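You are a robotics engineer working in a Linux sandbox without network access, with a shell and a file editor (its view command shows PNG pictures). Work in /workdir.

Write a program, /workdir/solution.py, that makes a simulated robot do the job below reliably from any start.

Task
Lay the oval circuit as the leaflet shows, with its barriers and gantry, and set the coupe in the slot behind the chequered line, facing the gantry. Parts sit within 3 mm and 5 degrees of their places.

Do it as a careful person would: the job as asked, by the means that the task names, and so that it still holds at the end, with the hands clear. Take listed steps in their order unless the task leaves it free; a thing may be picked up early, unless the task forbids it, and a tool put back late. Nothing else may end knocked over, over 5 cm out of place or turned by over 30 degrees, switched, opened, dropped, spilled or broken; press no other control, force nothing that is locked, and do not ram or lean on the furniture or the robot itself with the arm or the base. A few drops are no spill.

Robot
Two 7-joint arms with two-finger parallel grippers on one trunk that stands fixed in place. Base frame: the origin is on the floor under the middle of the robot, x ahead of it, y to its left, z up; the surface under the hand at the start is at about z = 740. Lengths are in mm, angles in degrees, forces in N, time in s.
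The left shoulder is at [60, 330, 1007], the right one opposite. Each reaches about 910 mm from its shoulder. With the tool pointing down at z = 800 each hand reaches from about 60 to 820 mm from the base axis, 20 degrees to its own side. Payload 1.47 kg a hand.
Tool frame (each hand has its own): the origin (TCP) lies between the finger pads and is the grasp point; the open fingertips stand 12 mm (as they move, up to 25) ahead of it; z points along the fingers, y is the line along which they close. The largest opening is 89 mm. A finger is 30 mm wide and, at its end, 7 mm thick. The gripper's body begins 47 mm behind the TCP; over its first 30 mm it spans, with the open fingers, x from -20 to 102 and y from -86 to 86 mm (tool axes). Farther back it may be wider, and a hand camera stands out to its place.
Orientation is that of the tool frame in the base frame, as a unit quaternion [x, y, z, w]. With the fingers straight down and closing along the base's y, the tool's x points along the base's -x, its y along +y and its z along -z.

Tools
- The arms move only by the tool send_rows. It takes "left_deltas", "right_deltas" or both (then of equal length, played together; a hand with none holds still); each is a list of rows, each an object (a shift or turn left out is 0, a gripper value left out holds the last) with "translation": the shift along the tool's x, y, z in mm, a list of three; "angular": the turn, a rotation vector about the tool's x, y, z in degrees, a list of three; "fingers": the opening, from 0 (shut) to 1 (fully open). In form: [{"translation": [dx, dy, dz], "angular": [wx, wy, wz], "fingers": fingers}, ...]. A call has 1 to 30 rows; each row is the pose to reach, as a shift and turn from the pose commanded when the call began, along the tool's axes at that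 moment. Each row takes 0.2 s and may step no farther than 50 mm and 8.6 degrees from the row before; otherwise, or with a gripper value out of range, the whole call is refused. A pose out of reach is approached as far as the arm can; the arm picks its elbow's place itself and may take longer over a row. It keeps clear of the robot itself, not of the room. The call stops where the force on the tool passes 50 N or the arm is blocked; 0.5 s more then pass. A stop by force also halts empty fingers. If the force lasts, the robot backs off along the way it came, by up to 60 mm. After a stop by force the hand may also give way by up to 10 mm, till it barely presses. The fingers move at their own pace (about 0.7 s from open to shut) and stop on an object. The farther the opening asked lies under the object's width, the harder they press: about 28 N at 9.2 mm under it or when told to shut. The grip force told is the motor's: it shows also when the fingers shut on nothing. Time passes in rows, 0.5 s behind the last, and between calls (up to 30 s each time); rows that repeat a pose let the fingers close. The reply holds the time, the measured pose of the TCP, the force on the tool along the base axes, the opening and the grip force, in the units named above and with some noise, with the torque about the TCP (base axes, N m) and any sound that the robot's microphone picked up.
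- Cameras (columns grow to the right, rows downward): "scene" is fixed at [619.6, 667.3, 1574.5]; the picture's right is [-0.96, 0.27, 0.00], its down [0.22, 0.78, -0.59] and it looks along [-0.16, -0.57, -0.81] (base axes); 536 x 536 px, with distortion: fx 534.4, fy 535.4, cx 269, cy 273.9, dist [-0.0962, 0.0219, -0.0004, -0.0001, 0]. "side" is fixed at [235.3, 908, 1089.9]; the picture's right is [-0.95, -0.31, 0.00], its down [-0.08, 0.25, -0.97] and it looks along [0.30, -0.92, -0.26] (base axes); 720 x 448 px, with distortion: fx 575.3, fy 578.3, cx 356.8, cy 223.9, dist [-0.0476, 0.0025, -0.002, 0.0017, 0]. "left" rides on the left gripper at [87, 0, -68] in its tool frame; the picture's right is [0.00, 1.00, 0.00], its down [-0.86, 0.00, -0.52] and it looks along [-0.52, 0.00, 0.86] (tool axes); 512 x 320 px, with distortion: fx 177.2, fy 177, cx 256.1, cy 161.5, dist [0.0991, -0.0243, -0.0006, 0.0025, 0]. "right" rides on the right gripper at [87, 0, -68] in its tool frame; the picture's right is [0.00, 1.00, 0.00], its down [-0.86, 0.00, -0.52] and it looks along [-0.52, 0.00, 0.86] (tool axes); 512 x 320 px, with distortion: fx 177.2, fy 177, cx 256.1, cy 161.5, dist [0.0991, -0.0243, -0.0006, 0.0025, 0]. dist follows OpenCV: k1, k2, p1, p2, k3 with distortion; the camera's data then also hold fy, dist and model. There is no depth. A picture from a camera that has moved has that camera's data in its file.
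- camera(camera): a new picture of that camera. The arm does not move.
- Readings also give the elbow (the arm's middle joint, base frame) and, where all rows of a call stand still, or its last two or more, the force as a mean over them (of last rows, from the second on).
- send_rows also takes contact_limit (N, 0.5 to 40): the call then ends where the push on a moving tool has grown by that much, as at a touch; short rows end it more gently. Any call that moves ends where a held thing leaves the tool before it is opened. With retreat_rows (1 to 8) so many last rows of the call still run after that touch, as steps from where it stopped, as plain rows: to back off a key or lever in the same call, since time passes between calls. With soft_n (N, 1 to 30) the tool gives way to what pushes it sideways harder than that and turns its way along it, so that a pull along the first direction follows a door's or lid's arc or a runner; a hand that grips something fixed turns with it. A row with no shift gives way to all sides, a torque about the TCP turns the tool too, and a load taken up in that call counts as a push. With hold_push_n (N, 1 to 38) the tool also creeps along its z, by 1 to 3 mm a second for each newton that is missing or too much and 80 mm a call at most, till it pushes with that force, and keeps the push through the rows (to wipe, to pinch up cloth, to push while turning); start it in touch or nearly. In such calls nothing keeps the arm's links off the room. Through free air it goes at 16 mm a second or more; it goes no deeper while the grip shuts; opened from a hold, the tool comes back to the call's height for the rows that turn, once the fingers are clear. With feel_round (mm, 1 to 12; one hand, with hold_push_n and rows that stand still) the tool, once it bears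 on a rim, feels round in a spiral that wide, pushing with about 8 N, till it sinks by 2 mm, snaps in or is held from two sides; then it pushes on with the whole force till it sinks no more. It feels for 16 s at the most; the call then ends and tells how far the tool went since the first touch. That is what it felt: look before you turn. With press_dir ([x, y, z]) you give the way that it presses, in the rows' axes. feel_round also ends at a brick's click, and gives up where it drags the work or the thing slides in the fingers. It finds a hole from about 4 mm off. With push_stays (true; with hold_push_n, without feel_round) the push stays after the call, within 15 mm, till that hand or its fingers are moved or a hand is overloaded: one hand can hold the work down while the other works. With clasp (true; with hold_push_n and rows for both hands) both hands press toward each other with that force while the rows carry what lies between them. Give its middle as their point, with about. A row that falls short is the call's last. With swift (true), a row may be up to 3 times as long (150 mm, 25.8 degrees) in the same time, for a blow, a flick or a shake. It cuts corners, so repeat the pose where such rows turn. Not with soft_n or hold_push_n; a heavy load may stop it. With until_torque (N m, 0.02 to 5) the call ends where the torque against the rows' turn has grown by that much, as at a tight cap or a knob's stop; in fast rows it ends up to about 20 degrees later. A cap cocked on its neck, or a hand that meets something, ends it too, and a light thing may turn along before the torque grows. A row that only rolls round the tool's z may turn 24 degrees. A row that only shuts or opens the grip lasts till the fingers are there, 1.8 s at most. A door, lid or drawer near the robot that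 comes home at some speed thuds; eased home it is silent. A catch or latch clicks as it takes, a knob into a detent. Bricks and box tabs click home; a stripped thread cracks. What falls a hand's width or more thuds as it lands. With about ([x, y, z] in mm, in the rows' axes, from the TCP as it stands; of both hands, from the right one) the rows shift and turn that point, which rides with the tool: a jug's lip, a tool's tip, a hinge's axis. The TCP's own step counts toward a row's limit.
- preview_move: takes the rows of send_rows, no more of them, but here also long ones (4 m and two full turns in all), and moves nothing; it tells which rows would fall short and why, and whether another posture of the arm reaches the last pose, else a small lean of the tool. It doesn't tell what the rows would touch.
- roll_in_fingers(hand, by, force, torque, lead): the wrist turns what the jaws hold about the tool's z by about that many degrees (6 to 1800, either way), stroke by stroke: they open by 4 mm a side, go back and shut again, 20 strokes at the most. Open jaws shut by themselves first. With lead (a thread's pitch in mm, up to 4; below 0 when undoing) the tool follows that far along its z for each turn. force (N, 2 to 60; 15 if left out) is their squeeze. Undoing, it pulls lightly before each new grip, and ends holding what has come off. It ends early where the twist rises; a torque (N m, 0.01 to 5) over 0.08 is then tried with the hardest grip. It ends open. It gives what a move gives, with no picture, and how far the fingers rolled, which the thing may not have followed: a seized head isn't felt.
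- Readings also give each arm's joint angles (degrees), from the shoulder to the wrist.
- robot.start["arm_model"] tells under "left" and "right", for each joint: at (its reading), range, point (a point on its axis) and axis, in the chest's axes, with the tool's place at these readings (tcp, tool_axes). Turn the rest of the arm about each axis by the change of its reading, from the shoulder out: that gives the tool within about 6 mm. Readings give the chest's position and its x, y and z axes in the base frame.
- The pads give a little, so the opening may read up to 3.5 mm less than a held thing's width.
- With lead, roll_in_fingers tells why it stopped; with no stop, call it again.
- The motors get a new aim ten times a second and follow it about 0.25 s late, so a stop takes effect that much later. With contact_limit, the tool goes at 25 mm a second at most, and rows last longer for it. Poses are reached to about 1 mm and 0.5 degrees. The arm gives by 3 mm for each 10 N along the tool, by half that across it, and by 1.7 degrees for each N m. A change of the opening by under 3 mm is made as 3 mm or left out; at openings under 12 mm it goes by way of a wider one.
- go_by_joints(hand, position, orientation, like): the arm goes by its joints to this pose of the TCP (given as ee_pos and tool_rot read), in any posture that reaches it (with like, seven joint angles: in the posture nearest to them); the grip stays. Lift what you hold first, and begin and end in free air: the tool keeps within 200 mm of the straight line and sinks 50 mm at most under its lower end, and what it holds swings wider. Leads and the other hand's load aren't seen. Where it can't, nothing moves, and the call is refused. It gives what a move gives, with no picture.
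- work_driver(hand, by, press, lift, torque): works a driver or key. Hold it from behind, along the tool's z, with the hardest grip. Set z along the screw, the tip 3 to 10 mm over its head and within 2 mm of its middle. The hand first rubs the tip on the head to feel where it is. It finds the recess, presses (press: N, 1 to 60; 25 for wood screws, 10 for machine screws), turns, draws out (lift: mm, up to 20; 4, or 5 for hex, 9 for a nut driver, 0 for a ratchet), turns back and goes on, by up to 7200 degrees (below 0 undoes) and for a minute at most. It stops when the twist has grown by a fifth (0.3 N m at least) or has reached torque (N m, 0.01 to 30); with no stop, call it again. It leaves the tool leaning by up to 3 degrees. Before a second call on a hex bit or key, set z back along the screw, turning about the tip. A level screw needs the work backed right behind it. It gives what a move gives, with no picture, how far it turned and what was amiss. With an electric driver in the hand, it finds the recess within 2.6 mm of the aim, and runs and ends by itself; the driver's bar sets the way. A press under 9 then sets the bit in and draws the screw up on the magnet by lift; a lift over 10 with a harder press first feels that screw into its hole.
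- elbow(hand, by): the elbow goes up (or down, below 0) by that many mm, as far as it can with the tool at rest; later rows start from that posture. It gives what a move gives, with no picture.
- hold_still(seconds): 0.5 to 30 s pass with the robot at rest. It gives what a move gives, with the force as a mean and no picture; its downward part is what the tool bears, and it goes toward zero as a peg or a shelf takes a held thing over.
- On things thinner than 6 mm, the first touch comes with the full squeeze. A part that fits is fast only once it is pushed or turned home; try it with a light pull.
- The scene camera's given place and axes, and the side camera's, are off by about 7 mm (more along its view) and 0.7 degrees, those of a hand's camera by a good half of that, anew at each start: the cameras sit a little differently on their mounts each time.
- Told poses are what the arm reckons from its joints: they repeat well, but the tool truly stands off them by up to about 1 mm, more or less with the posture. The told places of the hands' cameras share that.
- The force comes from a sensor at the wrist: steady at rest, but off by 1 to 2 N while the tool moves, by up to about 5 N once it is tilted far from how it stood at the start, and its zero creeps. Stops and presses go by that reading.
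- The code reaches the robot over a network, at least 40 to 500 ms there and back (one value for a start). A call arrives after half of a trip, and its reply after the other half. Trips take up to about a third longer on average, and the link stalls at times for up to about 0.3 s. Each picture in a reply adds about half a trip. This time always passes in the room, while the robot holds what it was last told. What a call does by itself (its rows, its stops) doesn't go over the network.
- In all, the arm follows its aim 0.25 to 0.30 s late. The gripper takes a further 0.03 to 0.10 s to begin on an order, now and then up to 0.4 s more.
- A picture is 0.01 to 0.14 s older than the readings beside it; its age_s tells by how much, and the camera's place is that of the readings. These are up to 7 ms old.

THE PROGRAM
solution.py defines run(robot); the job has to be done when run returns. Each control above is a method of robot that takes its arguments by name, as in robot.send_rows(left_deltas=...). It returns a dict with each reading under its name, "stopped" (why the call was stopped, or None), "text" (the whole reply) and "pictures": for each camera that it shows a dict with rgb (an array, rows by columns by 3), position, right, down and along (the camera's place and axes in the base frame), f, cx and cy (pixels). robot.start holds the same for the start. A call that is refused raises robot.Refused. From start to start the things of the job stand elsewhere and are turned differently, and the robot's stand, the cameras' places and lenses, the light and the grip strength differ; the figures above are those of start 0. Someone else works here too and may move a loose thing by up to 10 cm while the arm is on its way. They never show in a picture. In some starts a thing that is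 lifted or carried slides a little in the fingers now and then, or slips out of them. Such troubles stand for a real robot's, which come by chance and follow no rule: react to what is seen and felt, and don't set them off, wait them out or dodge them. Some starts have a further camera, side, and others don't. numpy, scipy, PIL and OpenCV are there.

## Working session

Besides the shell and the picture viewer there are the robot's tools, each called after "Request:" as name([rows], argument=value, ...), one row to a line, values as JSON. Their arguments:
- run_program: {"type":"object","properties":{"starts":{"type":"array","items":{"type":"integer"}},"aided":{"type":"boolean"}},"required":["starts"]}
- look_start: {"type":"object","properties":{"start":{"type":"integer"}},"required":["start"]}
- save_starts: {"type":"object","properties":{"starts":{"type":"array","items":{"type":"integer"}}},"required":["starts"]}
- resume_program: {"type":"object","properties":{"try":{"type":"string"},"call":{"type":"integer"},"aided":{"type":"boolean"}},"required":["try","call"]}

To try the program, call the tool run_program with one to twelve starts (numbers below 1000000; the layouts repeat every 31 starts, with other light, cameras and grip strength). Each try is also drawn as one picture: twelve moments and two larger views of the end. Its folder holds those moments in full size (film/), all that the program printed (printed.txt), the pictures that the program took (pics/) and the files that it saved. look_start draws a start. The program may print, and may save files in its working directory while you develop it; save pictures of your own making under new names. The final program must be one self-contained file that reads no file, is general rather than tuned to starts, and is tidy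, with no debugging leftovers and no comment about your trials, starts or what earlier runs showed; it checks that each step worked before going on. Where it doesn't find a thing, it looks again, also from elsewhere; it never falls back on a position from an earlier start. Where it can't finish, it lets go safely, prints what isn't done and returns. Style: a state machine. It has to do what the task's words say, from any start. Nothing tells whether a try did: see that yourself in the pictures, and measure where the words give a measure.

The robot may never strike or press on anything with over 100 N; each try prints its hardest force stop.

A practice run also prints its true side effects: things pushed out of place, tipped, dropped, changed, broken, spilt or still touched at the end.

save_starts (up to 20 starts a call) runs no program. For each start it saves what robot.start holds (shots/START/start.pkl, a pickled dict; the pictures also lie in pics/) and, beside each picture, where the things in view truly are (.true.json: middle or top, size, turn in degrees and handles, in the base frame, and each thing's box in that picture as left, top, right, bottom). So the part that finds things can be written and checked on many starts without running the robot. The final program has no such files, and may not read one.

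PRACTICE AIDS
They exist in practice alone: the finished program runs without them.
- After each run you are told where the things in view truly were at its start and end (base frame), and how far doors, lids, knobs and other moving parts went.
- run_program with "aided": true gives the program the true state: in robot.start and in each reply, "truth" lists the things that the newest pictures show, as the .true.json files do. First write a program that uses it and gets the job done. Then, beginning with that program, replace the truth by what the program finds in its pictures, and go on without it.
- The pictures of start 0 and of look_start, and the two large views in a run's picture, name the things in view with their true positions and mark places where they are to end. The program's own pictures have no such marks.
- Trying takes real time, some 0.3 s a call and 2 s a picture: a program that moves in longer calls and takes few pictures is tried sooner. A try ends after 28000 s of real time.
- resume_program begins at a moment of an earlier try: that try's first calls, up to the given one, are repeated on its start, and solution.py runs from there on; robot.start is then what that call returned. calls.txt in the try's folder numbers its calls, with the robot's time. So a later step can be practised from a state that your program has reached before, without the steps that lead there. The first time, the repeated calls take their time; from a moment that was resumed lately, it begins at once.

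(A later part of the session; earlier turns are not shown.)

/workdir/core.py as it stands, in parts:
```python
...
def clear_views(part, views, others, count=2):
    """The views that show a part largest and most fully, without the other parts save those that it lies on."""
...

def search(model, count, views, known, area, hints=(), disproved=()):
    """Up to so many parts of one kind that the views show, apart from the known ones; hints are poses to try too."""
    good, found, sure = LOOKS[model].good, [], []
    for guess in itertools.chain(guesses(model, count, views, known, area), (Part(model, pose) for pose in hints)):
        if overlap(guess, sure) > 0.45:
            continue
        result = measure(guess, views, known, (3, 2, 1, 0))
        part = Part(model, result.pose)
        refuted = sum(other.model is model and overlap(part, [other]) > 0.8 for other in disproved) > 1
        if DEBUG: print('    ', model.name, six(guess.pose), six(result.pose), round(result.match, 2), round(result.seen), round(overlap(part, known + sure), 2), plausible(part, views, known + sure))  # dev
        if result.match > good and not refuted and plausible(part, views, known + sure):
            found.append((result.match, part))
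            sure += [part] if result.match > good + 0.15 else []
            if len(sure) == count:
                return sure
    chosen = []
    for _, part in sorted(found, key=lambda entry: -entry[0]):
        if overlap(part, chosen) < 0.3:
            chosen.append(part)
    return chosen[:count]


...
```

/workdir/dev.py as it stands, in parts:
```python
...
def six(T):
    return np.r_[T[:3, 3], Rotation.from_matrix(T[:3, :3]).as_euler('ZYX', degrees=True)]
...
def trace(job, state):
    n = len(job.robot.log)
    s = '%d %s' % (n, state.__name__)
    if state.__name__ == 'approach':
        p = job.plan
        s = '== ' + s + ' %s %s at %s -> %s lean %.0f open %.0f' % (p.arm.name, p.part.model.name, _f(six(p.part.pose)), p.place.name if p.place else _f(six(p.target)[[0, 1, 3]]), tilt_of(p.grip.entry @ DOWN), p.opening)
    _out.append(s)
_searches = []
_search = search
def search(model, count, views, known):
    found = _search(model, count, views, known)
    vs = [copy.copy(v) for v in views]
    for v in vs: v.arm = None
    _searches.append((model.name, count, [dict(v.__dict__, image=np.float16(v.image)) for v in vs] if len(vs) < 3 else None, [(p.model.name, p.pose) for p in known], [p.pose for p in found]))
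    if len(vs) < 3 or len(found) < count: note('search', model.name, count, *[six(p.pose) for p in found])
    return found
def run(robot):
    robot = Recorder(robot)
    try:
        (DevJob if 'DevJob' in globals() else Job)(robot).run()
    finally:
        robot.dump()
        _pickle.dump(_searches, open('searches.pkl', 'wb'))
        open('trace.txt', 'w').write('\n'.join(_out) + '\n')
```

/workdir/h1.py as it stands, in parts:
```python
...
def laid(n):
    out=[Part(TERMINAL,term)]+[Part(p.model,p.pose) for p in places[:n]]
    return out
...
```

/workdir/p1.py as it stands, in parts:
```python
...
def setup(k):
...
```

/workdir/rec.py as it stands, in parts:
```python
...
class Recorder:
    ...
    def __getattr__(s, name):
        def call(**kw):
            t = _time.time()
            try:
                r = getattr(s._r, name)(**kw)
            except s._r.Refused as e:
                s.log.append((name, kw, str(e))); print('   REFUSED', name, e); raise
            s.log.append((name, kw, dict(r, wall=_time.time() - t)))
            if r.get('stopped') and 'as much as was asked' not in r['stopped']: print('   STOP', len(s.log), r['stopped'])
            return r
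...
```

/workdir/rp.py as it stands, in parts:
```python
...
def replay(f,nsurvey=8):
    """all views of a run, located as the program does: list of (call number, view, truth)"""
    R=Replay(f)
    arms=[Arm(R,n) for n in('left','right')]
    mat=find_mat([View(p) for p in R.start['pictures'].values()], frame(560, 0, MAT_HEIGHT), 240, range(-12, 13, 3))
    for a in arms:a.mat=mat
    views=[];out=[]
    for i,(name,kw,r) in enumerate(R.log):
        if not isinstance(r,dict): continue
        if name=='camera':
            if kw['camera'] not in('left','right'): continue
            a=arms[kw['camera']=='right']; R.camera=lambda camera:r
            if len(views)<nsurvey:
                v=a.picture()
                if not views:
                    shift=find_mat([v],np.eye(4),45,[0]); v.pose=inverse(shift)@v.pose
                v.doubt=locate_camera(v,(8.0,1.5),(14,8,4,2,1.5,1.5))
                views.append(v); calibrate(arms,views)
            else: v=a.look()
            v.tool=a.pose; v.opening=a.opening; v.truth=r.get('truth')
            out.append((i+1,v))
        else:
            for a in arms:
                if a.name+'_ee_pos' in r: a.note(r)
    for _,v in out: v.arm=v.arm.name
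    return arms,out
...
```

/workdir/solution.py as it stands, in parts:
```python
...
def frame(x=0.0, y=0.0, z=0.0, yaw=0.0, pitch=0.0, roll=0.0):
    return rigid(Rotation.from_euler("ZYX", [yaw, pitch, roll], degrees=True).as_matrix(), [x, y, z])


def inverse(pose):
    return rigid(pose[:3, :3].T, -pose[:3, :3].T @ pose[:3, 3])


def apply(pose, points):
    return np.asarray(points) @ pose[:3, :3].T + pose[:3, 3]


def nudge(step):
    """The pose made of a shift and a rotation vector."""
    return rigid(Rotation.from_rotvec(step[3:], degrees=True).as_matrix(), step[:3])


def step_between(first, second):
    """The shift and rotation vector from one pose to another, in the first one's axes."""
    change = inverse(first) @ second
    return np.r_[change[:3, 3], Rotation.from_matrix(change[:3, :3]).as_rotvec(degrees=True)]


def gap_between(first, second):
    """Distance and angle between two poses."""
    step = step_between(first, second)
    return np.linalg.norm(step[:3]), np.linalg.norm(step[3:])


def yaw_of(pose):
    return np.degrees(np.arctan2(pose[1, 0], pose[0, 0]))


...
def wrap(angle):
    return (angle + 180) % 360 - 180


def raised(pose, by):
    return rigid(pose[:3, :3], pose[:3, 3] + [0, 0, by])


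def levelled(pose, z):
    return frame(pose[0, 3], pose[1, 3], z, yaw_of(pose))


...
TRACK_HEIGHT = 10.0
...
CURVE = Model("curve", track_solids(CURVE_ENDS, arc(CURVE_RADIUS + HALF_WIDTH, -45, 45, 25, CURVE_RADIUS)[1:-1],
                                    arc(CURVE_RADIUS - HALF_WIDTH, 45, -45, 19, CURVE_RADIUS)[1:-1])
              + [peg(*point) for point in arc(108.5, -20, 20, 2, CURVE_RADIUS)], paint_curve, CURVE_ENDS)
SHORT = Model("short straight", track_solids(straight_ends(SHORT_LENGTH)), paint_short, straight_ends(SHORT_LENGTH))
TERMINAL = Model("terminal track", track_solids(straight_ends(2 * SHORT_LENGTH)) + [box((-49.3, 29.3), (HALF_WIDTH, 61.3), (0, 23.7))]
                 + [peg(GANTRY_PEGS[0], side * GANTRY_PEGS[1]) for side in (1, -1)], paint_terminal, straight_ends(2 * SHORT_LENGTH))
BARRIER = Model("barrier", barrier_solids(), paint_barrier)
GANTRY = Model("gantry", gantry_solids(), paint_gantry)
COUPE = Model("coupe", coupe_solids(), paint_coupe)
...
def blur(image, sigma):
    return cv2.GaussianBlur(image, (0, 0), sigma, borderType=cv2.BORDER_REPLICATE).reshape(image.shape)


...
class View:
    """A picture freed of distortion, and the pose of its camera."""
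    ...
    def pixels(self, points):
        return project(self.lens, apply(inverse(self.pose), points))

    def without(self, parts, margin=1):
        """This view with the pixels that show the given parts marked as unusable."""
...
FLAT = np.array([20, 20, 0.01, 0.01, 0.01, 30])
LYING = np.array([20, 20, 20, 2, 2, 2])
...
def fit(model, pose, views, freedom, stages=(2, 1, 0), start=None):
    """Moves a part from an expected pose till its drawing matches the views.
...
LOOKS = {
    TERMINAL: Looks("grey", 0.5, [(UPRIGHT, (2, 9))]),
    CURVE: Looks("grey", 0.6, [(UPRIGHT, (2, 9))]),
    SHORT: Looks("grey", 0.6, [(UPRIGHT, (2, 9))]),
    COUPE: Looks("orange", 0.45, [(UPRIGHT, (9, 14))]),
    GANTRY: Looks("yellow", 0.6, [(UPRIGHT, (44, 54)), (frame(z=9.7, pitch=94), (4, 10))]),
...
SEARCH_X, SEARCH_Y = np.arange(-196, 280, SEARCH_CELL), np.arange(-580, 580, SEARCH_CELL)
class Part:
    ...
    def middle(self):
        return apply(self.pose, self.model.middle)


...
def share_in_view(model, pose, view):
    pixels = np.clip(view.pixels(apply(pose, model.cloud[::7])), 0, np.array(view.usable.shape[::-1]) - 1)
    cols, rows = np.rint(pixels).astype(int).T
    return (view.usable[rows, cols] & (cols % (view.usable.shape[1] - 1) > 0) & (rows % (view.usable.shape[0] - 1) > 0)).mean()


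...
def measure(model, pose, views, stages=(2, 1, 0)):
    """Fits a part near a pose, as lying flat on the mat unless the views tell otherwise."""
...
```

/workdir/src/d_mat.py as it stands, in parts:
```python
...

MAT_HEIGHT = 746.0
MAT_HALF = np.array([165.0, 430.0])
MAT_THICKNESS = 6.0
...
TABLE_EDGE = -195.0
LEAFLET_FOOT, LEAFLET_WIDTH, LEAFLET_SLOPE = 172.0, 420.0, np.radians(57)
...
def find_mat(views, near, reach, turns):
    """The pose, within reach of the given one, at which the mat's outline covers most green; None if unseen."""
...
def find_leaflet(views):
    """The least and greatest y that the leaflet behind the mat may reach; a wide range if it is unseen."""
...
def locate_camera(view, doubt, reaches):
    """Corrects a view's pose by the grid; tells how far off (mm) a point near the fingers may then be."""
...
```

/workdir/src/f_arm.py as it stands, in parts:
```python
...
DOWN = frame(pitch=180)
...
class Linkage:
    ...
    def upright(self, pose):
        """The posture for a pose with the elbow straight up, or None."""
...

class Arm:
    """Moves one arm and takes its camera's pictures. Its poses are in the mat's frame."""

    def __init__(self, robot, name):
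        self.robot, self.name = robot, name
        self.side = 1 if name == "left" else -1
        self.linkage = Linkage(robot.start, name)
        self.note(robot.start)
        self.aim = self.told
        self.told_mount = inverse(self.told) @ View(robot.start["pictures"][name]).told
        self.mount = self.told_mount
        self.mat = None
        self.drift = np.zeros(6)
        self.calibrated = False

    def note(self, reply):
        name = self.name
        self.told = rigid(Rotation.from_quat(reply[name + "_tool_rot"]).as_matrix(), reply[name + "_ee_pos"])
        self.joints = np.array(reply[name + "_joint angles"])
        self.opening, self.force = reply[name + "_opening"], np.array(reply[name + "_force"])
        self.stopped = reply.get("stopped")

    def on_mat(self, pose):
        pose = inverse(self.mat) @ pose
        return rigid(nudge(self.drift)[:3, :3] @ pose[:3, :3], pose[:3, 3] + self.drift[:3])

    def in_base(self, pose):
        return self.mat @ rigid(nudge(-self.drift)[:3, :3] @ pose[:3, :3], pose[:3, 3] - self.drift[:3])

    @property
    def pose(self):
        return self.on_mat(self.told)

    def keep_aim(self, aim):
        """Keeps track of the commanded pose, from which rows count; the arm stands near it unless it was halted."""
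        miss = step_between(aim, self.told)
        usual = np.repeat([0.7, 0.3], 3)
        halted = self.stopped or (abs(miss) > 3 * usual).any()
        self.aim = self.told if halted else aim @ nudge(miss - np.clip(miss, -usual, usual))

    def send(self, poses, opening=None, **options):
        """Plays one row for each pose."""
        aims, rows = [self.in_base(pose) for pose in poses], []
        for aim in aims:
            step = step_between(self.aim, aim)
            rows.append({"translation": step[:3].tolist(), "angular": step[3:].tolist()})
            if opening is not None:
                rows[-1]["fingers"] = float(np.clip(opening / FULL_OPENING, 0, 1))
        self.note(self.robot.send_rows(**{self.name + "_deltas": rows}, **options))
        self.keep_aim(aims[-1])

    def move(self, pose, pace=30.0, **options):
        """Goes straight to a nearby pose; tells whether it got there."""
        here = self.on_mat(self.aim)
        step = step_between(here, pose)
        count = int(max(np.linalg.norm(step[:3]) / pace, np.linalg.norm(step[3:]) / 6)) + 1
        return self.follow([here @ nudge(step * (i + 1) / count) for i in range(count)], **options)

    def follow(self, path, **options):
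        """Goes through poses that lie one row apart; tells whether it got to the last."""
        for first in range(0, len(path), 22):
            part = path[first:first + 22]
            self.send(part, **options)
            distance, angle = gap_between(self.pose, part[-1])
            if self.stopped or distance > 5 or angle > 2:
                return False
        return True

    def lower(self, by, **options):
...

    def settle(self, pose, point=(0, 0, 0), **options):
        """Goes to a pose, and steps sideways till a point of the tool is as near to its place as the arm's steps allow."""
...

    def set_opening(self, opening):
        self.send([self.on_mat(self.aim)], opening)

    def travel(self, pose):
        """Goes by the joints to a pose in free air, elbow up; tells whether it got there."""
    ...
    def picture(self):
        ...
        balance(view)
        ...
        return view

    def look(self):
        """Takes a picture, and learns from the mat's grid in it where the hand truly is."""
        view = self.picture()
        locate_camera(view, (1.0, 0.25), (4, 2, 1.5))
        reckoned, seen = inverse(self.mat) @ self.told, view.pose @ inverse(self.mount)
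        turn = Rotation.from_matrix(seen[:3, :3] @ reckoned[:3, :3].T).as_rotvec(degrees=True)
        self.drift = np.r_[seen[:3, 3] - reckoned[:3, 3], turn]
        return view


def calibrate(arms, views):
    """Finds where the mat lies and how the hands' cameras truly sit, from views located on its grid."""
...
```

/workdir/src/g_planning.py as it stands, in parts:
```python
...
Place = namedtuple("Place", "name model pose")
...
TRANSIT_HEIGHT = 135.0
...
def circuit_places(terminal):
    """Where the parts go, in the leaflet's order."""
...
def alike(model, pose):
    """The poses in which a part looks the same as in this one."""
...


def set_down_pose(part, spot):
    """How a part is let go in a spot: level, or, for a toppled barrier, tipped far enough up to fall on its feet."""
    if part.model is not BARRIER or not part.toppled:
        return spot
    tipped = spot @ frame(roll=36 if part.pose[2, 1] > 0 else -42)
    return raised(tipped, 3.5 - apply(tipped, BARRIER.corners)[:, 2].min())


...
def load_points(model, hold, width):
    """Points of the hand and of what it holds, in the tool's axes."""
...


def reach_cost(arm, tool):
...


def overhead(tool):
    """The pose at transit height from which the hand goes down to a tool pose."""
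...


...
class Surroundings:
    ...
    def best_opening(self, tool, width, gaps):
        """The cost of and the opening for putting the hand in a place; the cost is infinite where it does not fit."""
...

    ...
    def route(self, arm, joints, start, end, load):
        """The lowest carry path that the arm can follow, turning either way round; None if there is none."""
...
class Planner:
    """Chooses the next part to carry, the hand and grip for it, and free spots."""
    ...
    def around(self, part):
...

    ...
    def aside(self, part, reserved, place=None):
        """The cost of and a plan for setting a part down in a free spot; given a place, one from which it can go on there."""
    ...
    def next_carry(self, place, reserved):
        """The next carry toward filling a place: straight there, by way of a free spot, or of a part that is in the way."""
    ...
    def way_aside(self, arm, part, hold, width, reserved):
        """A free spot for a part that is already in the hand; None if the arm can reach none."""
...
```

```bash
cd /workdir && python - <<'E'
p='src/f_arm.py'; s=open(p).read()
s=s.replace('''class Arm:
    """Moves one arm and takes its camera's pictures. Its poses are in the mat's frame."""
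''','''class Slipped(Exception):
    """The part in an arm's fingers has left them."""


def rows_between(start, end, pace):
    step = step_between(start, end)
    count = int(max(np.linalg.norm(step[:3]) / pace, np.linalg.norm(step[3:]) / 7)) + 1
    return [start @ nudge(step * (i + 1) / count) for i in range(count)]


class Arm:
    """Moves one arm and takes its camera's pictures. Its poses are in the mat's frame."""
''')
s=s.replace('''        self.mat = None
        self.drift = np.zeros(6)
        self.calibrated = False
''','''        self.mat = NOMINAL_MAT
        self.drift = np.zeros(6)
        self.calibrated = False
        self.empty_opening = None
        self.rows = []
''')
s=s.replace('''        self.keep_aim(aims[-1])

    def move(self, pose, pace=30.0, **options):
        """Goes straight to a nearby pose; tells whether it got there."""
        here = self.on_mat(self.aim)
        step = step_between(here, pose)
        count = int(max(np.linalg.norm(step[:3]) / pace, np.linalg.norm(step[3:]) / 6)) + 1
        return self.follow([here @ nudge(step * (i + 1) / count) for i in range(count)], **options)
''','''        self.keep_aim(aims[-1])
        if self.loaded and self.opening < self.empty_opening + 1.5:
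            self.empty_opening = None
            raise Slipped

    def move(self, *poses, pace=30.0, **options):
        """Goes straight from pose to pose; tells whether it got to the last."""
        legs = zip((self.on_mat(self.aim),) + poses, poses)
        return self.follow([row for start, end in legs for row in rows_between(start, end, pace)], **options)
''')
s=s.replace('''        for first in range(0, len(path), 22):
            part = path[first:first + 22]
            self.send(part, **options)
            distance, angle = gap_between(self.pose, part[-1])
''','''        self.rows = [self.pose] + path
        for first in range(0, len(path), 26):
            part = path[first:first + 26]
            self.send(part, **options)
            distance, angle = gap_between(self.pose, part[-1])
''')
s=s.replace('''    def set_opening(self, opening):
        self.send([self.on_mat(self.aim)], opening)
''','''    def grip(self, width):
        """Shuts the fingers hard on a part; tells whether they stopped at about its width."""
        asked = max(width - 12, 0)
        self.send([self.on_mat(self.aim)], asked)
        if max(width - 5, 2) < self.opening < width + 3:
            self.empty_opening = asked
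        return self.loaded

    def open(self, opening):
        self.empty_opening = None
        self.send([self.on_mat(self.aim)], opening)

    def last_stretch(self):
        """Poses, a little apart, that the hand went through just before it came to rest."""
        here = self.pose
        now = int(np.argmin([sum(gap_between(here, row)) for row in self.rows]))
        return [here] + rows_between(here, self.rows[max(now - 2, 0)], 8)
''')
s=s.replace('''    def keep_aim(self, aim):''','''    @property
    def loaded(self):
        return self.empty_opening is not None

    def keep_aim(self, aim):''')
open(p,'w').write(s)
p='src/d_mat.py'; s=open(p).read()
s=s.replace('''MAT_HEIGHT = 746.0
''','''NOMINAL_MAT = frame(560, 0, 746)
''')
open(p,'w').write(s)
p='src/g_planning.py'; s=open(p).read()
s=s.replace("return raised(tipped, 3.5 - apply","return raised(tipped, 5 - apply")
open(p,'w').write(s)
E
sed -i 's/frame(560, 0, MAT_HEIGHT)/NOMINAL_MAT/' off.py rp.py
cat > src/h_job.py <<'E'


# ---------------------------------------------------------------- the job

SET = {TERMINAL: 1, CURVE: 4, SHORT: 2, COUPE: 1, GANTRY: 1, BARRIER: 4}
RIM = {CURVE: 10.0, SHORT: 10.0, BARRIER: 8.0, GANTRY: 8.0, COUPE: 5.5}
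GUIDE_PIN = np.array([25.0, 0.0, 0.0])
HOVER = 4.0
SURVEY = [(-80, 215, -12), (60, 215, -12), (0, 340, -90), (0, 110, -90)]
SECOND_SURVEY = [(70, 100, -30), (-90, 90, -30), (70, 350, -20), (-80, 360, -20), (-50, 440, -90), (80, 440, -90)]
PARKED = {"left": (380, 450, 1020), "right": (330, -330, 1050)}
IN_HAND = np.array([3, 0.4, 3, 0.5, 5, 0.7])
JUST_GRIPPED = np.array([3, 1, 0.01, 0.01, 0.01, 2])
JUST_TIPPED = np.array([0.01, 1, 3, 0.01, 0.01, 2])
LAID = np.array([2, 2, 0.01, 0.01, 0.01, 2])
MOST_APPROACHES, MOST_SETBACKS, MOST_INSPECTIONS = 70, 8, 3

Joint = namedtuple("Joint", "point pose")


def about(point, turn):
    return frame(*point) @ turn @ inverse(frame(*point))


def rolled(pose, joints):
    """The pose rolled toward the middle of the wrist's range, so that the camera sees from another side."""
    return pose @ frame(yaw=np.copysign(60, joints[6]))


class Pecks:
    """Where to try a joint next, given where it did not go in."""

    def __init__(self):
        self.grid = np.stack(np.meshgrid(*[np.arange(-3, 3.1, 0.25)] * 2, indexing="ij"), -1)
        self.belief = 1 / (1 + (self.grid ** 2).sum(-1) / 0.8) ** 2.5

    def next(self):
        return self.grid.reshape(-1, 2)[cv2.blur(self.belief, (5, 5), borderType=cv2.BORDER_CONSTANT).argmax()]

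    def failed(self, aimed, landed):
        for spot, factor in ((landed, 0.1), (aimed, 0.5)):
            self.belief[np.linalg.norm(self.grid - spot, axis=-1) < 0.7] *= factor


class Job:
    """The state machine: each state does one step, checks it and returns the next state."""

    def __init__(self, robot):
        self.robot = robot
        self.arms = [Arm(robot, "left"), Arm(robot, "right")]
        self.parked = set()
        self.parts, self.places, self.wanted = [], [], dict(SET)
        self.lost, self.disproved, self.setbacks = [], [], []
        self.planner = self.plan = self.hold = None
        self.approaches = self.inspections = self.retries = 0

    def run(self):
        state = self.locate_mat
        while state:
            trace(self, state)  # dev
            try:
                state = state()
            except Slipped:
                state = self.recover
            except self.robot.Refused as refusal:
                print("A move was refused:", refusal)
                state = self.report if state in (self.abandon, self.finish) else self.abandon

    # ------------------------------------------------------------ moving about

    @staticmethod
    def rise(arm):
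        if arm.pose[2, 3] < TRANSIT_HEIGHT - 5:
            arm.move(raised(arm.on_mat(arm.aim), TRANSIT_HEIGHT - arm.pose[2, 3]))

    def park(self, arm):
        if arm not in self.parked:
            self.rise(arm)
            if arm.travel(arm.on_mat(frame(*PARKED[arm.name], yaw=-25 * arm.side) @ DOWN)):
                self.parked.add(arm)

    def go_over(self, arm, pose):
        """Takes an empty hand to a pose above the mat, with the other hand out of the way."""
        for other in self.arms:
            if other is not arm:
                self.park(other)
        self.parked.discard(arm)
        self.rise(arm)
        return arm.travel(pose)

    def viewpoints(self, spots):
        arms = sorted(self.arms, key=lambda arm: arm in self.parked)
        return [(arm, frame(x, arm.side * y, TRANSIT_HEIGHT, arm.side * yaw) @ DOWN) for arm in arms for x, y, yaw in spots]

    def vantages(self, point):
        """Two poses of a hand from which its camera sees a point from different sides."""
        point = np.clip(point[:2], (-150, -470), (150, 520))
        for back, arm in itertools.product((0, 40, 80, 120), sorted(self.arms, key=lambda arm: arm in self.parked)):
            out = point - apply(inverse(arm.mat), arm.linkage.points[0])[:2]
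            x, y = point - back * out / np.linalg.norm(out)
            poses = [frame(x, y, TRANSIT_HEIGHT, np.degrees(np.arctan2(out[1], out[0])) - arm.side * turn) @ DOWN for turn in (25, 100)]
            if reach_cost(arm, poses[0]) < 2:
                return [(arm, pose) for pose in poses]
        return []

    # ------------------------------------------------------------ keeping track of the parts

    def others(self, part):
        return [other for other in self.parts if other is not part]

    def missing(self):
        counts = {model: count - sum(part.model is model for part in self.parts) for model, count in self.wanted.items()}
        return {model: count for model, count in counts.items() if count > 0}

    def search_area(self, middle=(0, 0), radius=np.inf):
        """The cells of the search raster that lie on the table, beside the leaflet and round a point."""
        x, y, (low, high) = SEARCH_X[:, None], SEARCH_Y, self.planner.leaflet
        return ((x > TABLE_EDGE + 10) & ((x < LEAFLET_FOOT + 20) | (y < low) | (y > high))
                & (np.hypot(x - middle[0], y - middle[1]) < radius))

    def find_missing(self, views):
        for model, count in self.missing().items():
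            self.parts += search(model, count, views, self.parts, self.search_area(), disproved=self.disproved)

    def lose(self, part, hints=()):
        """Forgets where a part is, so that it is looked for, first near its last pose."""
        note('LOSE', part.model.name, six(part.pose))  # dev
        self.parts.remove(part)
        self.lost.append((part, hints))
        self.disproved.append(part)

    def look(self, arm):
        """Takes a picture, and checks that the loose parts that it shows well are still there."""
        view = arm.look()
        for part in [part for part in self.parts if not part.place and np.linalg.norm(part.middle - view.pose[:3, 3]) < 280]:
            views = clear_views(part, [view], self.others(part))
            if views and share_in_view(part, views[0]) > 0.8:
                result = fit(part.model, part.pose, views, LYING if part.toppled else FLAT, (1, 0))
                note('refresh', part.model.name, result.match, step_between(part.pose, result.pose))  # dev
                if result.match < LOOKS[part.model].good - 0.2 or gap_between(part.pose, result.pose)[0] > 6:
                    self.lose(part)
        return view

    def look_from(self, viewpoints):
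        return [self.look(arm) for arm, pose in viewpoints if self.go_over(arm, pose)]

    def examine(self, part, views):
        """Measures a part anew; tells whether the views show it, and else has it looked for."""
        result = measure(part, views, self.others(part))
        note('examine', part.model.name, result.match, round(result.seen), six(result.pose), step_between(part.pose, result.pose))  # dev
        if result.match < LOOKS[part.model].good:
            self.lose(part)
            return False
        part.pose = result.pose
        return True

    # ------------------------------------------------------------ the circuit

    def open_places(self):
        return [place for place in self.places if not any(part.place is place for part in self.parts)]

    def reserved(self):
        return [apply(place.pose, place.model.cloud) for place in self.open_places()]

    def hosts(self, place):
        """The laid pieces of track that a part in this place joins or stands on."""
        track = [part for part in self.parts if part.place and part.place is not place and part.model.ends]
        if not place.model.ends:
            return [part for part in track if gap_between(part.place.pose, place.pose)[0] < 55]
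        return [part for part in track if any(gap_between(place.pose @ own, part.place.pose @ end)[0] < 5
                                              for own in place.model.ends for end in part.model.ends)]

    def joints(self, place):
        """For each host of a place: the point of the part that meets it, and the part's pose that fits there."""
        joints = []
        for host in self.hosts(place):
            points = [end[:3, 3] for end in place.model.ends] or [GUIDE_PIN * (place.model is COUPE)]
            point = min(points, key=lambda point: np.linalg.norm(apply(place.pose, point) - host.middle))
            fitting = host.pose @ inverse(host.place.pose) @ place.pose
            if place.model.ends:
                turn = np.clip(wrap(yaw_of(place.pose) - yaw_of(fitting)), -0.4, 0.4)
                fitting = fitting @ about(point, frame(yaw=turn))
            joints.append(Joint(point, fitting))
        return joints

    def sits_in(self, pose, place):
        """Whether a part in this pose has gone home in a place, judged against the track beside or under it."""
        def near(fitting):
            miss = step_between(fitting, pose)
            return np.hypot(*miss[:2]) < 2.7 and abs(miss[2]) < 2.2 and np.hypot(*miss[3:5]) < 3.2 and abs(miss[5]) < 3.5

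        return any(near(joint.pose) for joint in self.joints(place))

    def take_stock(self):
        """Counts the parts that sit in an open place as laid."""
        for place, part in itertools.product(self.open_places(), self.parts):
            for pose in alike(part.model, part.pose) if part.model is place.model and not part.place else []:
                if self.sits_in(pose, place):
                    part.pose, part.place = levelled(pose, place.pose[2, 3]), place

    def measure_hosts(self, place, view):
        for host in self.hosts(place):
            seen = fit(host.model, host.pose, [view.without(self.others(host))], LAID, (2, 1, 0))
            note('host', host.place.name, seen.match, round(seen.seen), step_between(host.pose, seen.pose)[[0, 1, 5]], step_between(host.place.pose, seen.pose)[[0, 1, 5]])  # dev
            if seen.seen > 3500 and seen.match > 0.5:
                host.pose = seen.pose

    def setback(self, reason):
        """Notes that the plan failed, so that another is preferred."""
        print(f"Setback with a {self.plan.part.model.name}: {reason}")
        note('SETBACK', reason)  # dev
        self.setbacks.append(self.plan)

    def penalty(self, plan):
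        """The extra cost of a plan like one that failed, or of one whose camera would look away from the joint."""
        tool = inverse(plan.target @ plan.grip.tool)
        blind = plan.place and plan.part.model.ends and all(apply(tool, host.middle)[0] < 0 for host in self.hosts(plan.place))
        return 3 * bool(blind) + 4 * sum(failed.arm is plan.arm and failed.grip is plan.grip and failed.part is plan.part
                                         for failed in self.setbacks)

    # ------------------------------------------------------------ the part in the hand

    def load_at(self, point):
        return apply(self.plan.arm.pose @ self.hold, point)

    def bring(self, pose, **options):
        return self.plan.arm.move(pose @ inverse(self.hold), **options)

    def look_at_load(self):
        """Measures how the part sits in the fingers, and its hosts; tells whether its hold is still known well."""
        arm, part, _, _, _, place = self.plan
        view = arm.look()
        part.pose = arm.pose @ self.hold
        result = fit(part.model, part.pose, [view], IN_HAND, (1, 0))
        if result.match < LOOKS[part.model].good:
            result = max(result, fit(part.model, part.pose, [view], 3 * IN_HAND, (3, 2, 1, 0)), key=lambda result: result.match)
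        moved = view.pixels(apply(result.pose, part.model.cloud)) - view.pixels(part.cloud)
        slid = np.linalg.norm(moved, axis=1).mean() > 3
        note('load', result.match, round(result.seen), step_between(part.pose, result.pose), 'px', np.linalg.norm(moved, axis=1).mean())  # dev
        sharp = bool(part.model.ends) and result.match > LOOKS[part.model].good
        if sharp or slid:
            part.pose, self.hold = result.pose, inverse(arm.pose) @ result.pose
        if place:
            self.measure_hosts(place, view)
        return sharp or not slid

    def peck(self, pose, point, clear, depth):
        """Tries spots round a pose of the held part, from clear above it, till its point sinks to that depth under it."""
        arm, pecks, wanted = self.plan.arm, Pecks(), apply(pose, point)
        for _ in range(8):
            offset = pecks.next()
            arm.settle(frame(*offset, clear) @ pose @ inverse(self.hold), apply(self.hold, point), pace=4, contact_limit=8)
            before = self.load_at(point) - wanted  # dev
            arm.lower(self.load_at(point)[2] - wanted[2] + depth, pace=1.5, contact_limit=3)
            miss = self.load_at(point) - wanted
            note('peck', offset, before, miss, bool(arm.stopped), arm.force[2])  # dev
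            if miss[2] < -depth / 2:
                return True
            pecks.failed(offset, miss[:2])
            arm.lower(miss[2] - clear)
        return False

    def feel_for_pin(self, pose):
        """Corrects the coupe's hold by the height at which its guide pin touches the track beside the slot."""
        arm = self.plan.arm
        self.bring(pose @ frame(0, 4.2, HOVER), pace=4, contact_limit=6)
        arm.lower(HOVER + 5, pace=1.5, contact_limit=3)
        error = self.load_at(GUIDE_PIN)[2] - pose[2, 3]
        note('pin', error, arm.force[2], bool(arm.stopped))  # dev
        self.hold = inverse(arm.pose) @ raised(arm.pose @ self.hold, -error)
        arm.lower(-HOVER)

    # ------------------------------------------------------------ states: finding out

    def locate_mat(self):
        """Finds the mat in the first pictures, or in new ones with the arms out of the way."""
        pictures = self.robot.start["pictures"]
        for _ in range(2):
            mat = find_mat([View(picture) for picture in pictures.values()], NOMINAL_MAT, 240, range(-12, 13, 3))
            if mat is not None:
                for arm in self.arms:
                    arm.mat = mat
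                return self.survey
            for arm in self.arms:
                self.park(arm)
            pictures = {name: self.robot.camera(camera=name)["pictures"][name] for name in pictures}
        return self.finish

    def survey(self):
        """Looks over the mat with both hands, which also calibrates their cameras, and finds the parts."""
        views = []
        for spots in (SURVEY, SECOND_SURVEY):
            for arm, pose in self.viewpoints(spots):
                if self.go_over(arm, pose):
                    views += arm.calibration_picture(self.arms, views)
            self.planner = Planner(self.arms, self.parts, find_leaflet(views), self.penalty)
            self.find_missing(views)
            if not self.missing():
                break
        for part in self.parts:
            note('found', part.model.name, six(part.pose))  # dev
            if part.model is TERMINAL:
                part.pose = levelled(part.pose, 0)
                part.place, self.places = Place("terminal track", TERMINAL, part.pose), circuit_places(part.pose)
        return self.choose if self.places else self.finish

    def look_for_missing(self):
        """Looks for lost parts near where they were, then all over the table."""
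        views = []
        while self.lost:
            part, hints = self.lost.pop(0)
            views = self.look_from(self.vantages(part.middle))
            if views and part.model in self.missing():
                self.parts += search(part.model, 1, views, self.parts, self.search_area(part.middle, 150), hints, self.disproved)
        for spots in (SURVEY, SECOND_SURVEY):
            if self.missing():
                views += self.look_from(self.viewpoints(spots))
                self.find_missing(views)
        self.lost = []
        for model, count in self.missing().items():
            print("Not found:", model.name)
            self.wanted[model] -= count
        return self.choose

    def review(self):
        """Looks over the whole mat, in case a part has been moved into the way."""
        self.look_from(self.viewpoints(SURVEY))
        return self.choose

    def choose(self):
        """Plans the next carry for the first place that can be filled."""
        if self.missing():
            return self.look_for_missing
        self.take_stock()
        for place in self.open_places() if self.approaches < MOST_APPROACHES else []:
            if self.hosts(place) and sum(failed.place is place for failed in self.setbacks) < MOST_SETBACKS:
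                self.plan = self.planner.next_carry(place, self.reserved())
                if self.plan:
                    return self.approach
        return self.inspect

    def inspect(self):
        """Checks every laid part once more, and takes up again what is amiss."""
        self.inspections += 1
        terminal = next(part for part in self.parts if part.model is TERMINAL)
        spots = [apply(terminal.pose, (x, y, 0)) for x, y in ((100, -85), (0, -20), (-100, -85))]
        views = self.look_from([viewpoint for spot in spots for viewpoint in self.vantages(spot)])
        for part in [part for part in self.parts if part.place and part is not terminal]:
            if self.examine(part, views) and not self.sits_in(part.pose, part.place):
                note('AMISS', part.place.name)  # dev
                part.place = None
        if not self.open_places() or self.inspections == MOST_INSPECTIONS:
            return self.finish
        self.wanted, self.disproved = dict(SET), []
        return self.review

    # ------------------------------------------------------------ states: picking up

    def approach(self):
        """Measures the planned part from two sides on the way down to it."""
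        arm, part, grip, opening = self.plan[:4]
        self.approaches, self.retries, planned = self.approaches + 1, 0, part.pose
        above = overhead(planned @ grip.entry)
        if not self.go_over(arm, rolled(above, arm.linkage.upright(arm.in_base(above)))):
            self.setback("the hand could not get over it")
            return self.choose
        view = self.look(arm)
        if self.lost:
            return self.choose
        if not arm.move(above, planned @ grip.entry @ frame(z=-32), opening=opening):
            self.setback("the hand could not get down to it")
            return self.choose
        if not self.examine(part, [view, arm.look()]):
            return self.choose
        distance, angle = gap_between(planned, part.pose)
        return self.grasp if distance < 5 and angle < 6 else self.choose

    def grasp(self):
        """Grips the part and measures how it sits in the fingers."""
        arm, part, grip, opening = self.plan[:4]
        entry = part.pose @ grip.entry
        arm.move(entry @ frame(z=-24))
        arm.move(entry, pace=5, contact_limit=6)
        if gap_between(arm.pose, entry)[0] > 3 or not arm.grip(grip.width):
            self.setback("the fingers did not get hold of it")
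            arm.open(opening)
            arm.move(entry @ frame(z=-32), pace=12)
            return self.choose
        miss, closing = step_between(arm.pose @ inverse(grip.entry), part.pose), grip.tool[:3, 1]
        kept = np.r_[miss[:3] - closing * (closing @ miss[:3]), closing * (closing @ miss[3:])]
        self.hold = inverse(grip.tool) @ nudge(kept)
        views = clear_views(part, [arm.look()], self.others(part))
        if not part.toppled:
            result = fit(part.model, arm.pose @ self.hold, views, JUST_GRIPPED if grip.entry is grip.tool else JUST_TIPPED, (1, 0))
            note('hold', arm.opening, result.match, round(result.seen), kept, step_between(arm.pose @ self.hold, result.pose))  # dev
            if result.match > LOOKS[part.model].good:
                self.hold = inverse(arm.pose) @ result.pose
        return self.carry

    def carry(self):
        """Takes the part to above its target."""
        arm, part, grip, _, target, place = self.plan
        if place and gap_between(target, place.pose)[1] > 90:
            self.hold, self.plan = self.hold @ frame(yaw=180), self.plan._replace(target=place.pose)
        end = raised(self.plan.target, RIM[part.model] + HOVER if place else 0) @ inverse(self.hold)
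        path = self.planner.around(part).route(arm, arm.joints, arm.pose, end, load_points(part.model, self.hold, grip.width))
        note('path', len(path or []), max([(pose @ self.hold)[2, 3] for pose in path or []], default=0.0))  # dev
        if not path or not arm.follow(path):
            self.setback("it could not be carried there")
            return self.divert
        if self.look_at_load() or not place:
            return self.enter if place else self.set_down
        print(f"A {part.model.name} slid in the fingers; it is set down and gripped anew.")
        return self.divert

    # ------------------------------------------------------------ states: putting down

    def enter(self):
        """Feels the part into its joints, its pegs or the slot; a piece between two others goes in end by end."""
        part, place = self.plan.part, self.plan.place
        rim = RIM[part.model]
        self.bring(raised(self.joints(place)[0].pose, rim + HOVER), pace=8, contact_limit=6)
        if not self.look_at_load():
            return self.divert
        first, *second = sorted(self.joints(place), key=lambda joint: apply(self.hold, joint.point)[0])
        if part.model is COUPE:
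            self.feel_for_pin(raised(first.pose, rim))
        if not second:
            return self.press_home if self.peck(raised(first.pose, rim), first.point, 2.5, 3.0) else self.retry
        lean = frame(pitch=3.5 * np.sign(first.point[0]))
        entered = all(self.peck(raised(joint.pose, rim) @ about(joint.point, lean), joint.point, clear, 2.4)
                      for joint, clear in ((first, 2.5), (second[0], 1.7)))
        return self.press_home if entered else self.retry

    def press_home(self):
        """Lowers the part the rest of the way, and feels whether it gets all the way down."""
        arm, part, place = self.plan.arm, self.plan.part, self.plan.place
        home = place.pose[2, 3]
        if part.model is not COUPE:
            here = arm.on_mat(arm.aim) @ self.hold
            self.bring(levelled(here, min(here[2, 3], home + 6.5)), pace=2, contact_limit=5)
        if part.model.ends and not arm.stopped:
            arm.settle(raised(place.pose, 2.0) @ inverse(self.hold), pace=1.5, contact_limit=8)
        arm.lower(self.load_at(np.zeros(3))[2] - home + 1.5, pace=1.2, contact_limit=3)
        note('seat', step_between(place.pose, arm.pose @ self.hold), arm.force, bool(arm.stopped))  # dev
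        return self.release if self.load_at(np.zeros(3))[2] < home + (4 if part.model is COUPE else 2.5) else self.retry

    def retry(self):
        """Lifts a part that did not go in, to try once more or to set it aside."""
        arm, part, place = self.plan.arm, self.plan.part, self.plan.place
        arm.lower(self.load_at(np.zeros(3))[2] - place.pose[2, 3] - RIM[part.model] - HOVER, pace=4)
        self.retries += 1
        if self.retries < 2:
            return self.enter
        self.setback("it did not go in")
        return self.divert

    def divert(self):
        """Changes the plan to setting the part down in a free spot, or else right where it is."""
        arm, part, grip = self.plan[:3]
        self.retries += 1
        spot = self.planner.way_aside(arm, part, self.hold, grip.width, self.reserved()) if self.retries < 5 else None
        self.plan = self.plan._replace(target=self.under_load() if spot is None else spot, place=None)
        return self.set_down if spot is None else self.carry

    def under_load(self):
        pose = self.plan.arm.pose @ self.hold
        return raised(pose, -apply(pose, self.plan.part.model.corners)[:, 2].min() - MAT_THICKNESS)

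    def set_down(self):
        """Lowers the part till it rests on what is under it."""
        if self.bring(raised(self.plan.target, 8), pace=8, contact_limit=6):
            self.bring(raised(self.plan.target, -1.5), pace=1.5, contact_limit=3)
        return self.release

    def release(self):
        """Lets go and draws the fingers back."""
        arm, part, grip, _, _, place = self.plan
        part.pose = levelled(arm.pose @ self.hold, place.pose[2, 3] if place else 0)
        arm.open(self.planner.around(part).best_opening(arm.pose, grip.width, (7, 2.5))[1])
        arm.move(arm.on_mat(arm.aim) @ frame(z=-32), pace=12)
        return self.check

    def check(self):
        """Measures the part from two sides on the way up from it."""
        arm, part, place = self.plan.arm, self.plan.part, self.plan.place
        views, above = [arm.look()], overhead(arm.on_mat(arm.aim) @ frame(z=32))
        arm.move(above, rolled(above, arm.joints))
        views.append(arm.look())
        if self.examine(part, views) and place:
            self.measure_hosts(place, views[0])
            self.take_stock()
        if place and part.place is not place:
            self.setback("it does not sit in its place")
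        return self.review if self.retries > 2 else self.choose

    def recover(self):
        """Takes the hand away from a part that slipped out of it, and has the part looked for."""
        arm, part, grip = self.plan[:3]
        print(f"A {part.model.name} slipped out of the fingers.")
        part.pose = arm.pose @ self.hold
        hints = [levelled(tool @ self.hold, z) for tool in arm.last_stretch() for z in (0, TRACK_HEIGHT)]
        self.lose(part, hints)
        self.disproved.remove(part)
        arm.open(grip.width + 5)
        arm.move(arm.on_mat(arm.aim) @ frame(z=-32), pace=12)
        return self.choose

    # ------------------------------------------------------------ states: ending

    def abandon(self):
        """Sets down what a hand holds."""
        if self.plan and self.plan.arm.loaded:
            self.plan = self.plan._replace(target=self.under_load(), place=None)
            self.set_down()
            self.release()
        return self.finish

    def finish(self):
        for arm in self.arms:
            self.park(arm)
        return self.report

    def report(self):
        left = [place.name for place in self.open_places()] if self.places else ["the whole circuit"]
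        print("Not done: " + ", ".join(left) if left else "The circuit is laid and the coupe is in its slot.")
E
python - <<'E'
p='/workdir/src/f_arm.py'; s=open(p).read()
s=s.replace('''    def look(self):''','''    def calibration_picture(self, arms, views):
        """Takes a picture and, if the grid shows in it, calibrates with it and the earlier views; returns it in a list."""
        view = self.picture()
        shift = np.eye(4) if views else find_mat([view], np.eye(4), 45, [0])
        if shift is None:
            return []
        view.pose = inverse(shift) @ view.pose
        view.doubt = locate_camera(view, (8.0, 1.5), (14, 8, 4, 2, 1.5, 1.5))
        if view.doubt == np.inf:
            return []
        calibrate(arms, views + [view])
        return [view]

    def look(self):''')
open(p,'w').write(s)
p='/workdir/dev.py'; s=open(p).read()
i=s.index('def search('); j=s.index('def run(')
s=s[:i]+'''def search(model, count, views, known, area, hints=(), disproved=()):
    t = _time.process_time()
    found = _search(model, count, views, known, area, hints, disproved)
    _searches.append(dict(call=len(_robot[0].log), model=model.name, count=count, views=[v.pose for v in views], known=[(p.model.name, p.pose) for p in known], area=np.packbits(area), hints=hints, found=[p.pose for p in found]))
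    if len(views) != 8 or len(found) < count: note('search', model.name, count, len(views), '%.0fs' % (_time.process_time() - t), *[six(p.pose) for p in found])
    return found
_robot = []
'''+s[j:]
s=s.replace("    robot = Recorder(robot)\n","    robot = Recorder(robot); _robot.append(robot)\n")
open(p,'w').write(s)
p='/workdir/rec.py'; s=open(p).read()
s=s.replace("and 'as much as was asked' not in r['stopped']:","and 'as much as was asked' not in r['stopped'] and 'left the tool' not in r['stopped']:")
open(p,'w').write(s)
E
./mk.sh && python -m pyflakes solution.py 2>&1 | head; python - <<'E'
import sys; sys.path.insert(0,'/workdir')
from p1 import *
arms,parts,places,leaf=setup(7)
for a in arms:
  for yaw in (20,100,-100,-30):
    p=frame(0,a.side*200,135,yaw)@DOWN; j=a.linkage.upright(a.in_base(p)); j2=a.linkage.upright(a.in_base(rolled(p,j))); print(a.name,j[6].round(),j2[6].round())
E
```

```text
python3.13: No module named pyflakes
left -153.0 -93.0
left -73.0 -13.0
left 87.0 27.0
left 157.0 97.0
right -177.0 123.0
right 103.0 163.0
right -57.0 -117.0
right -127.0 173.0
```

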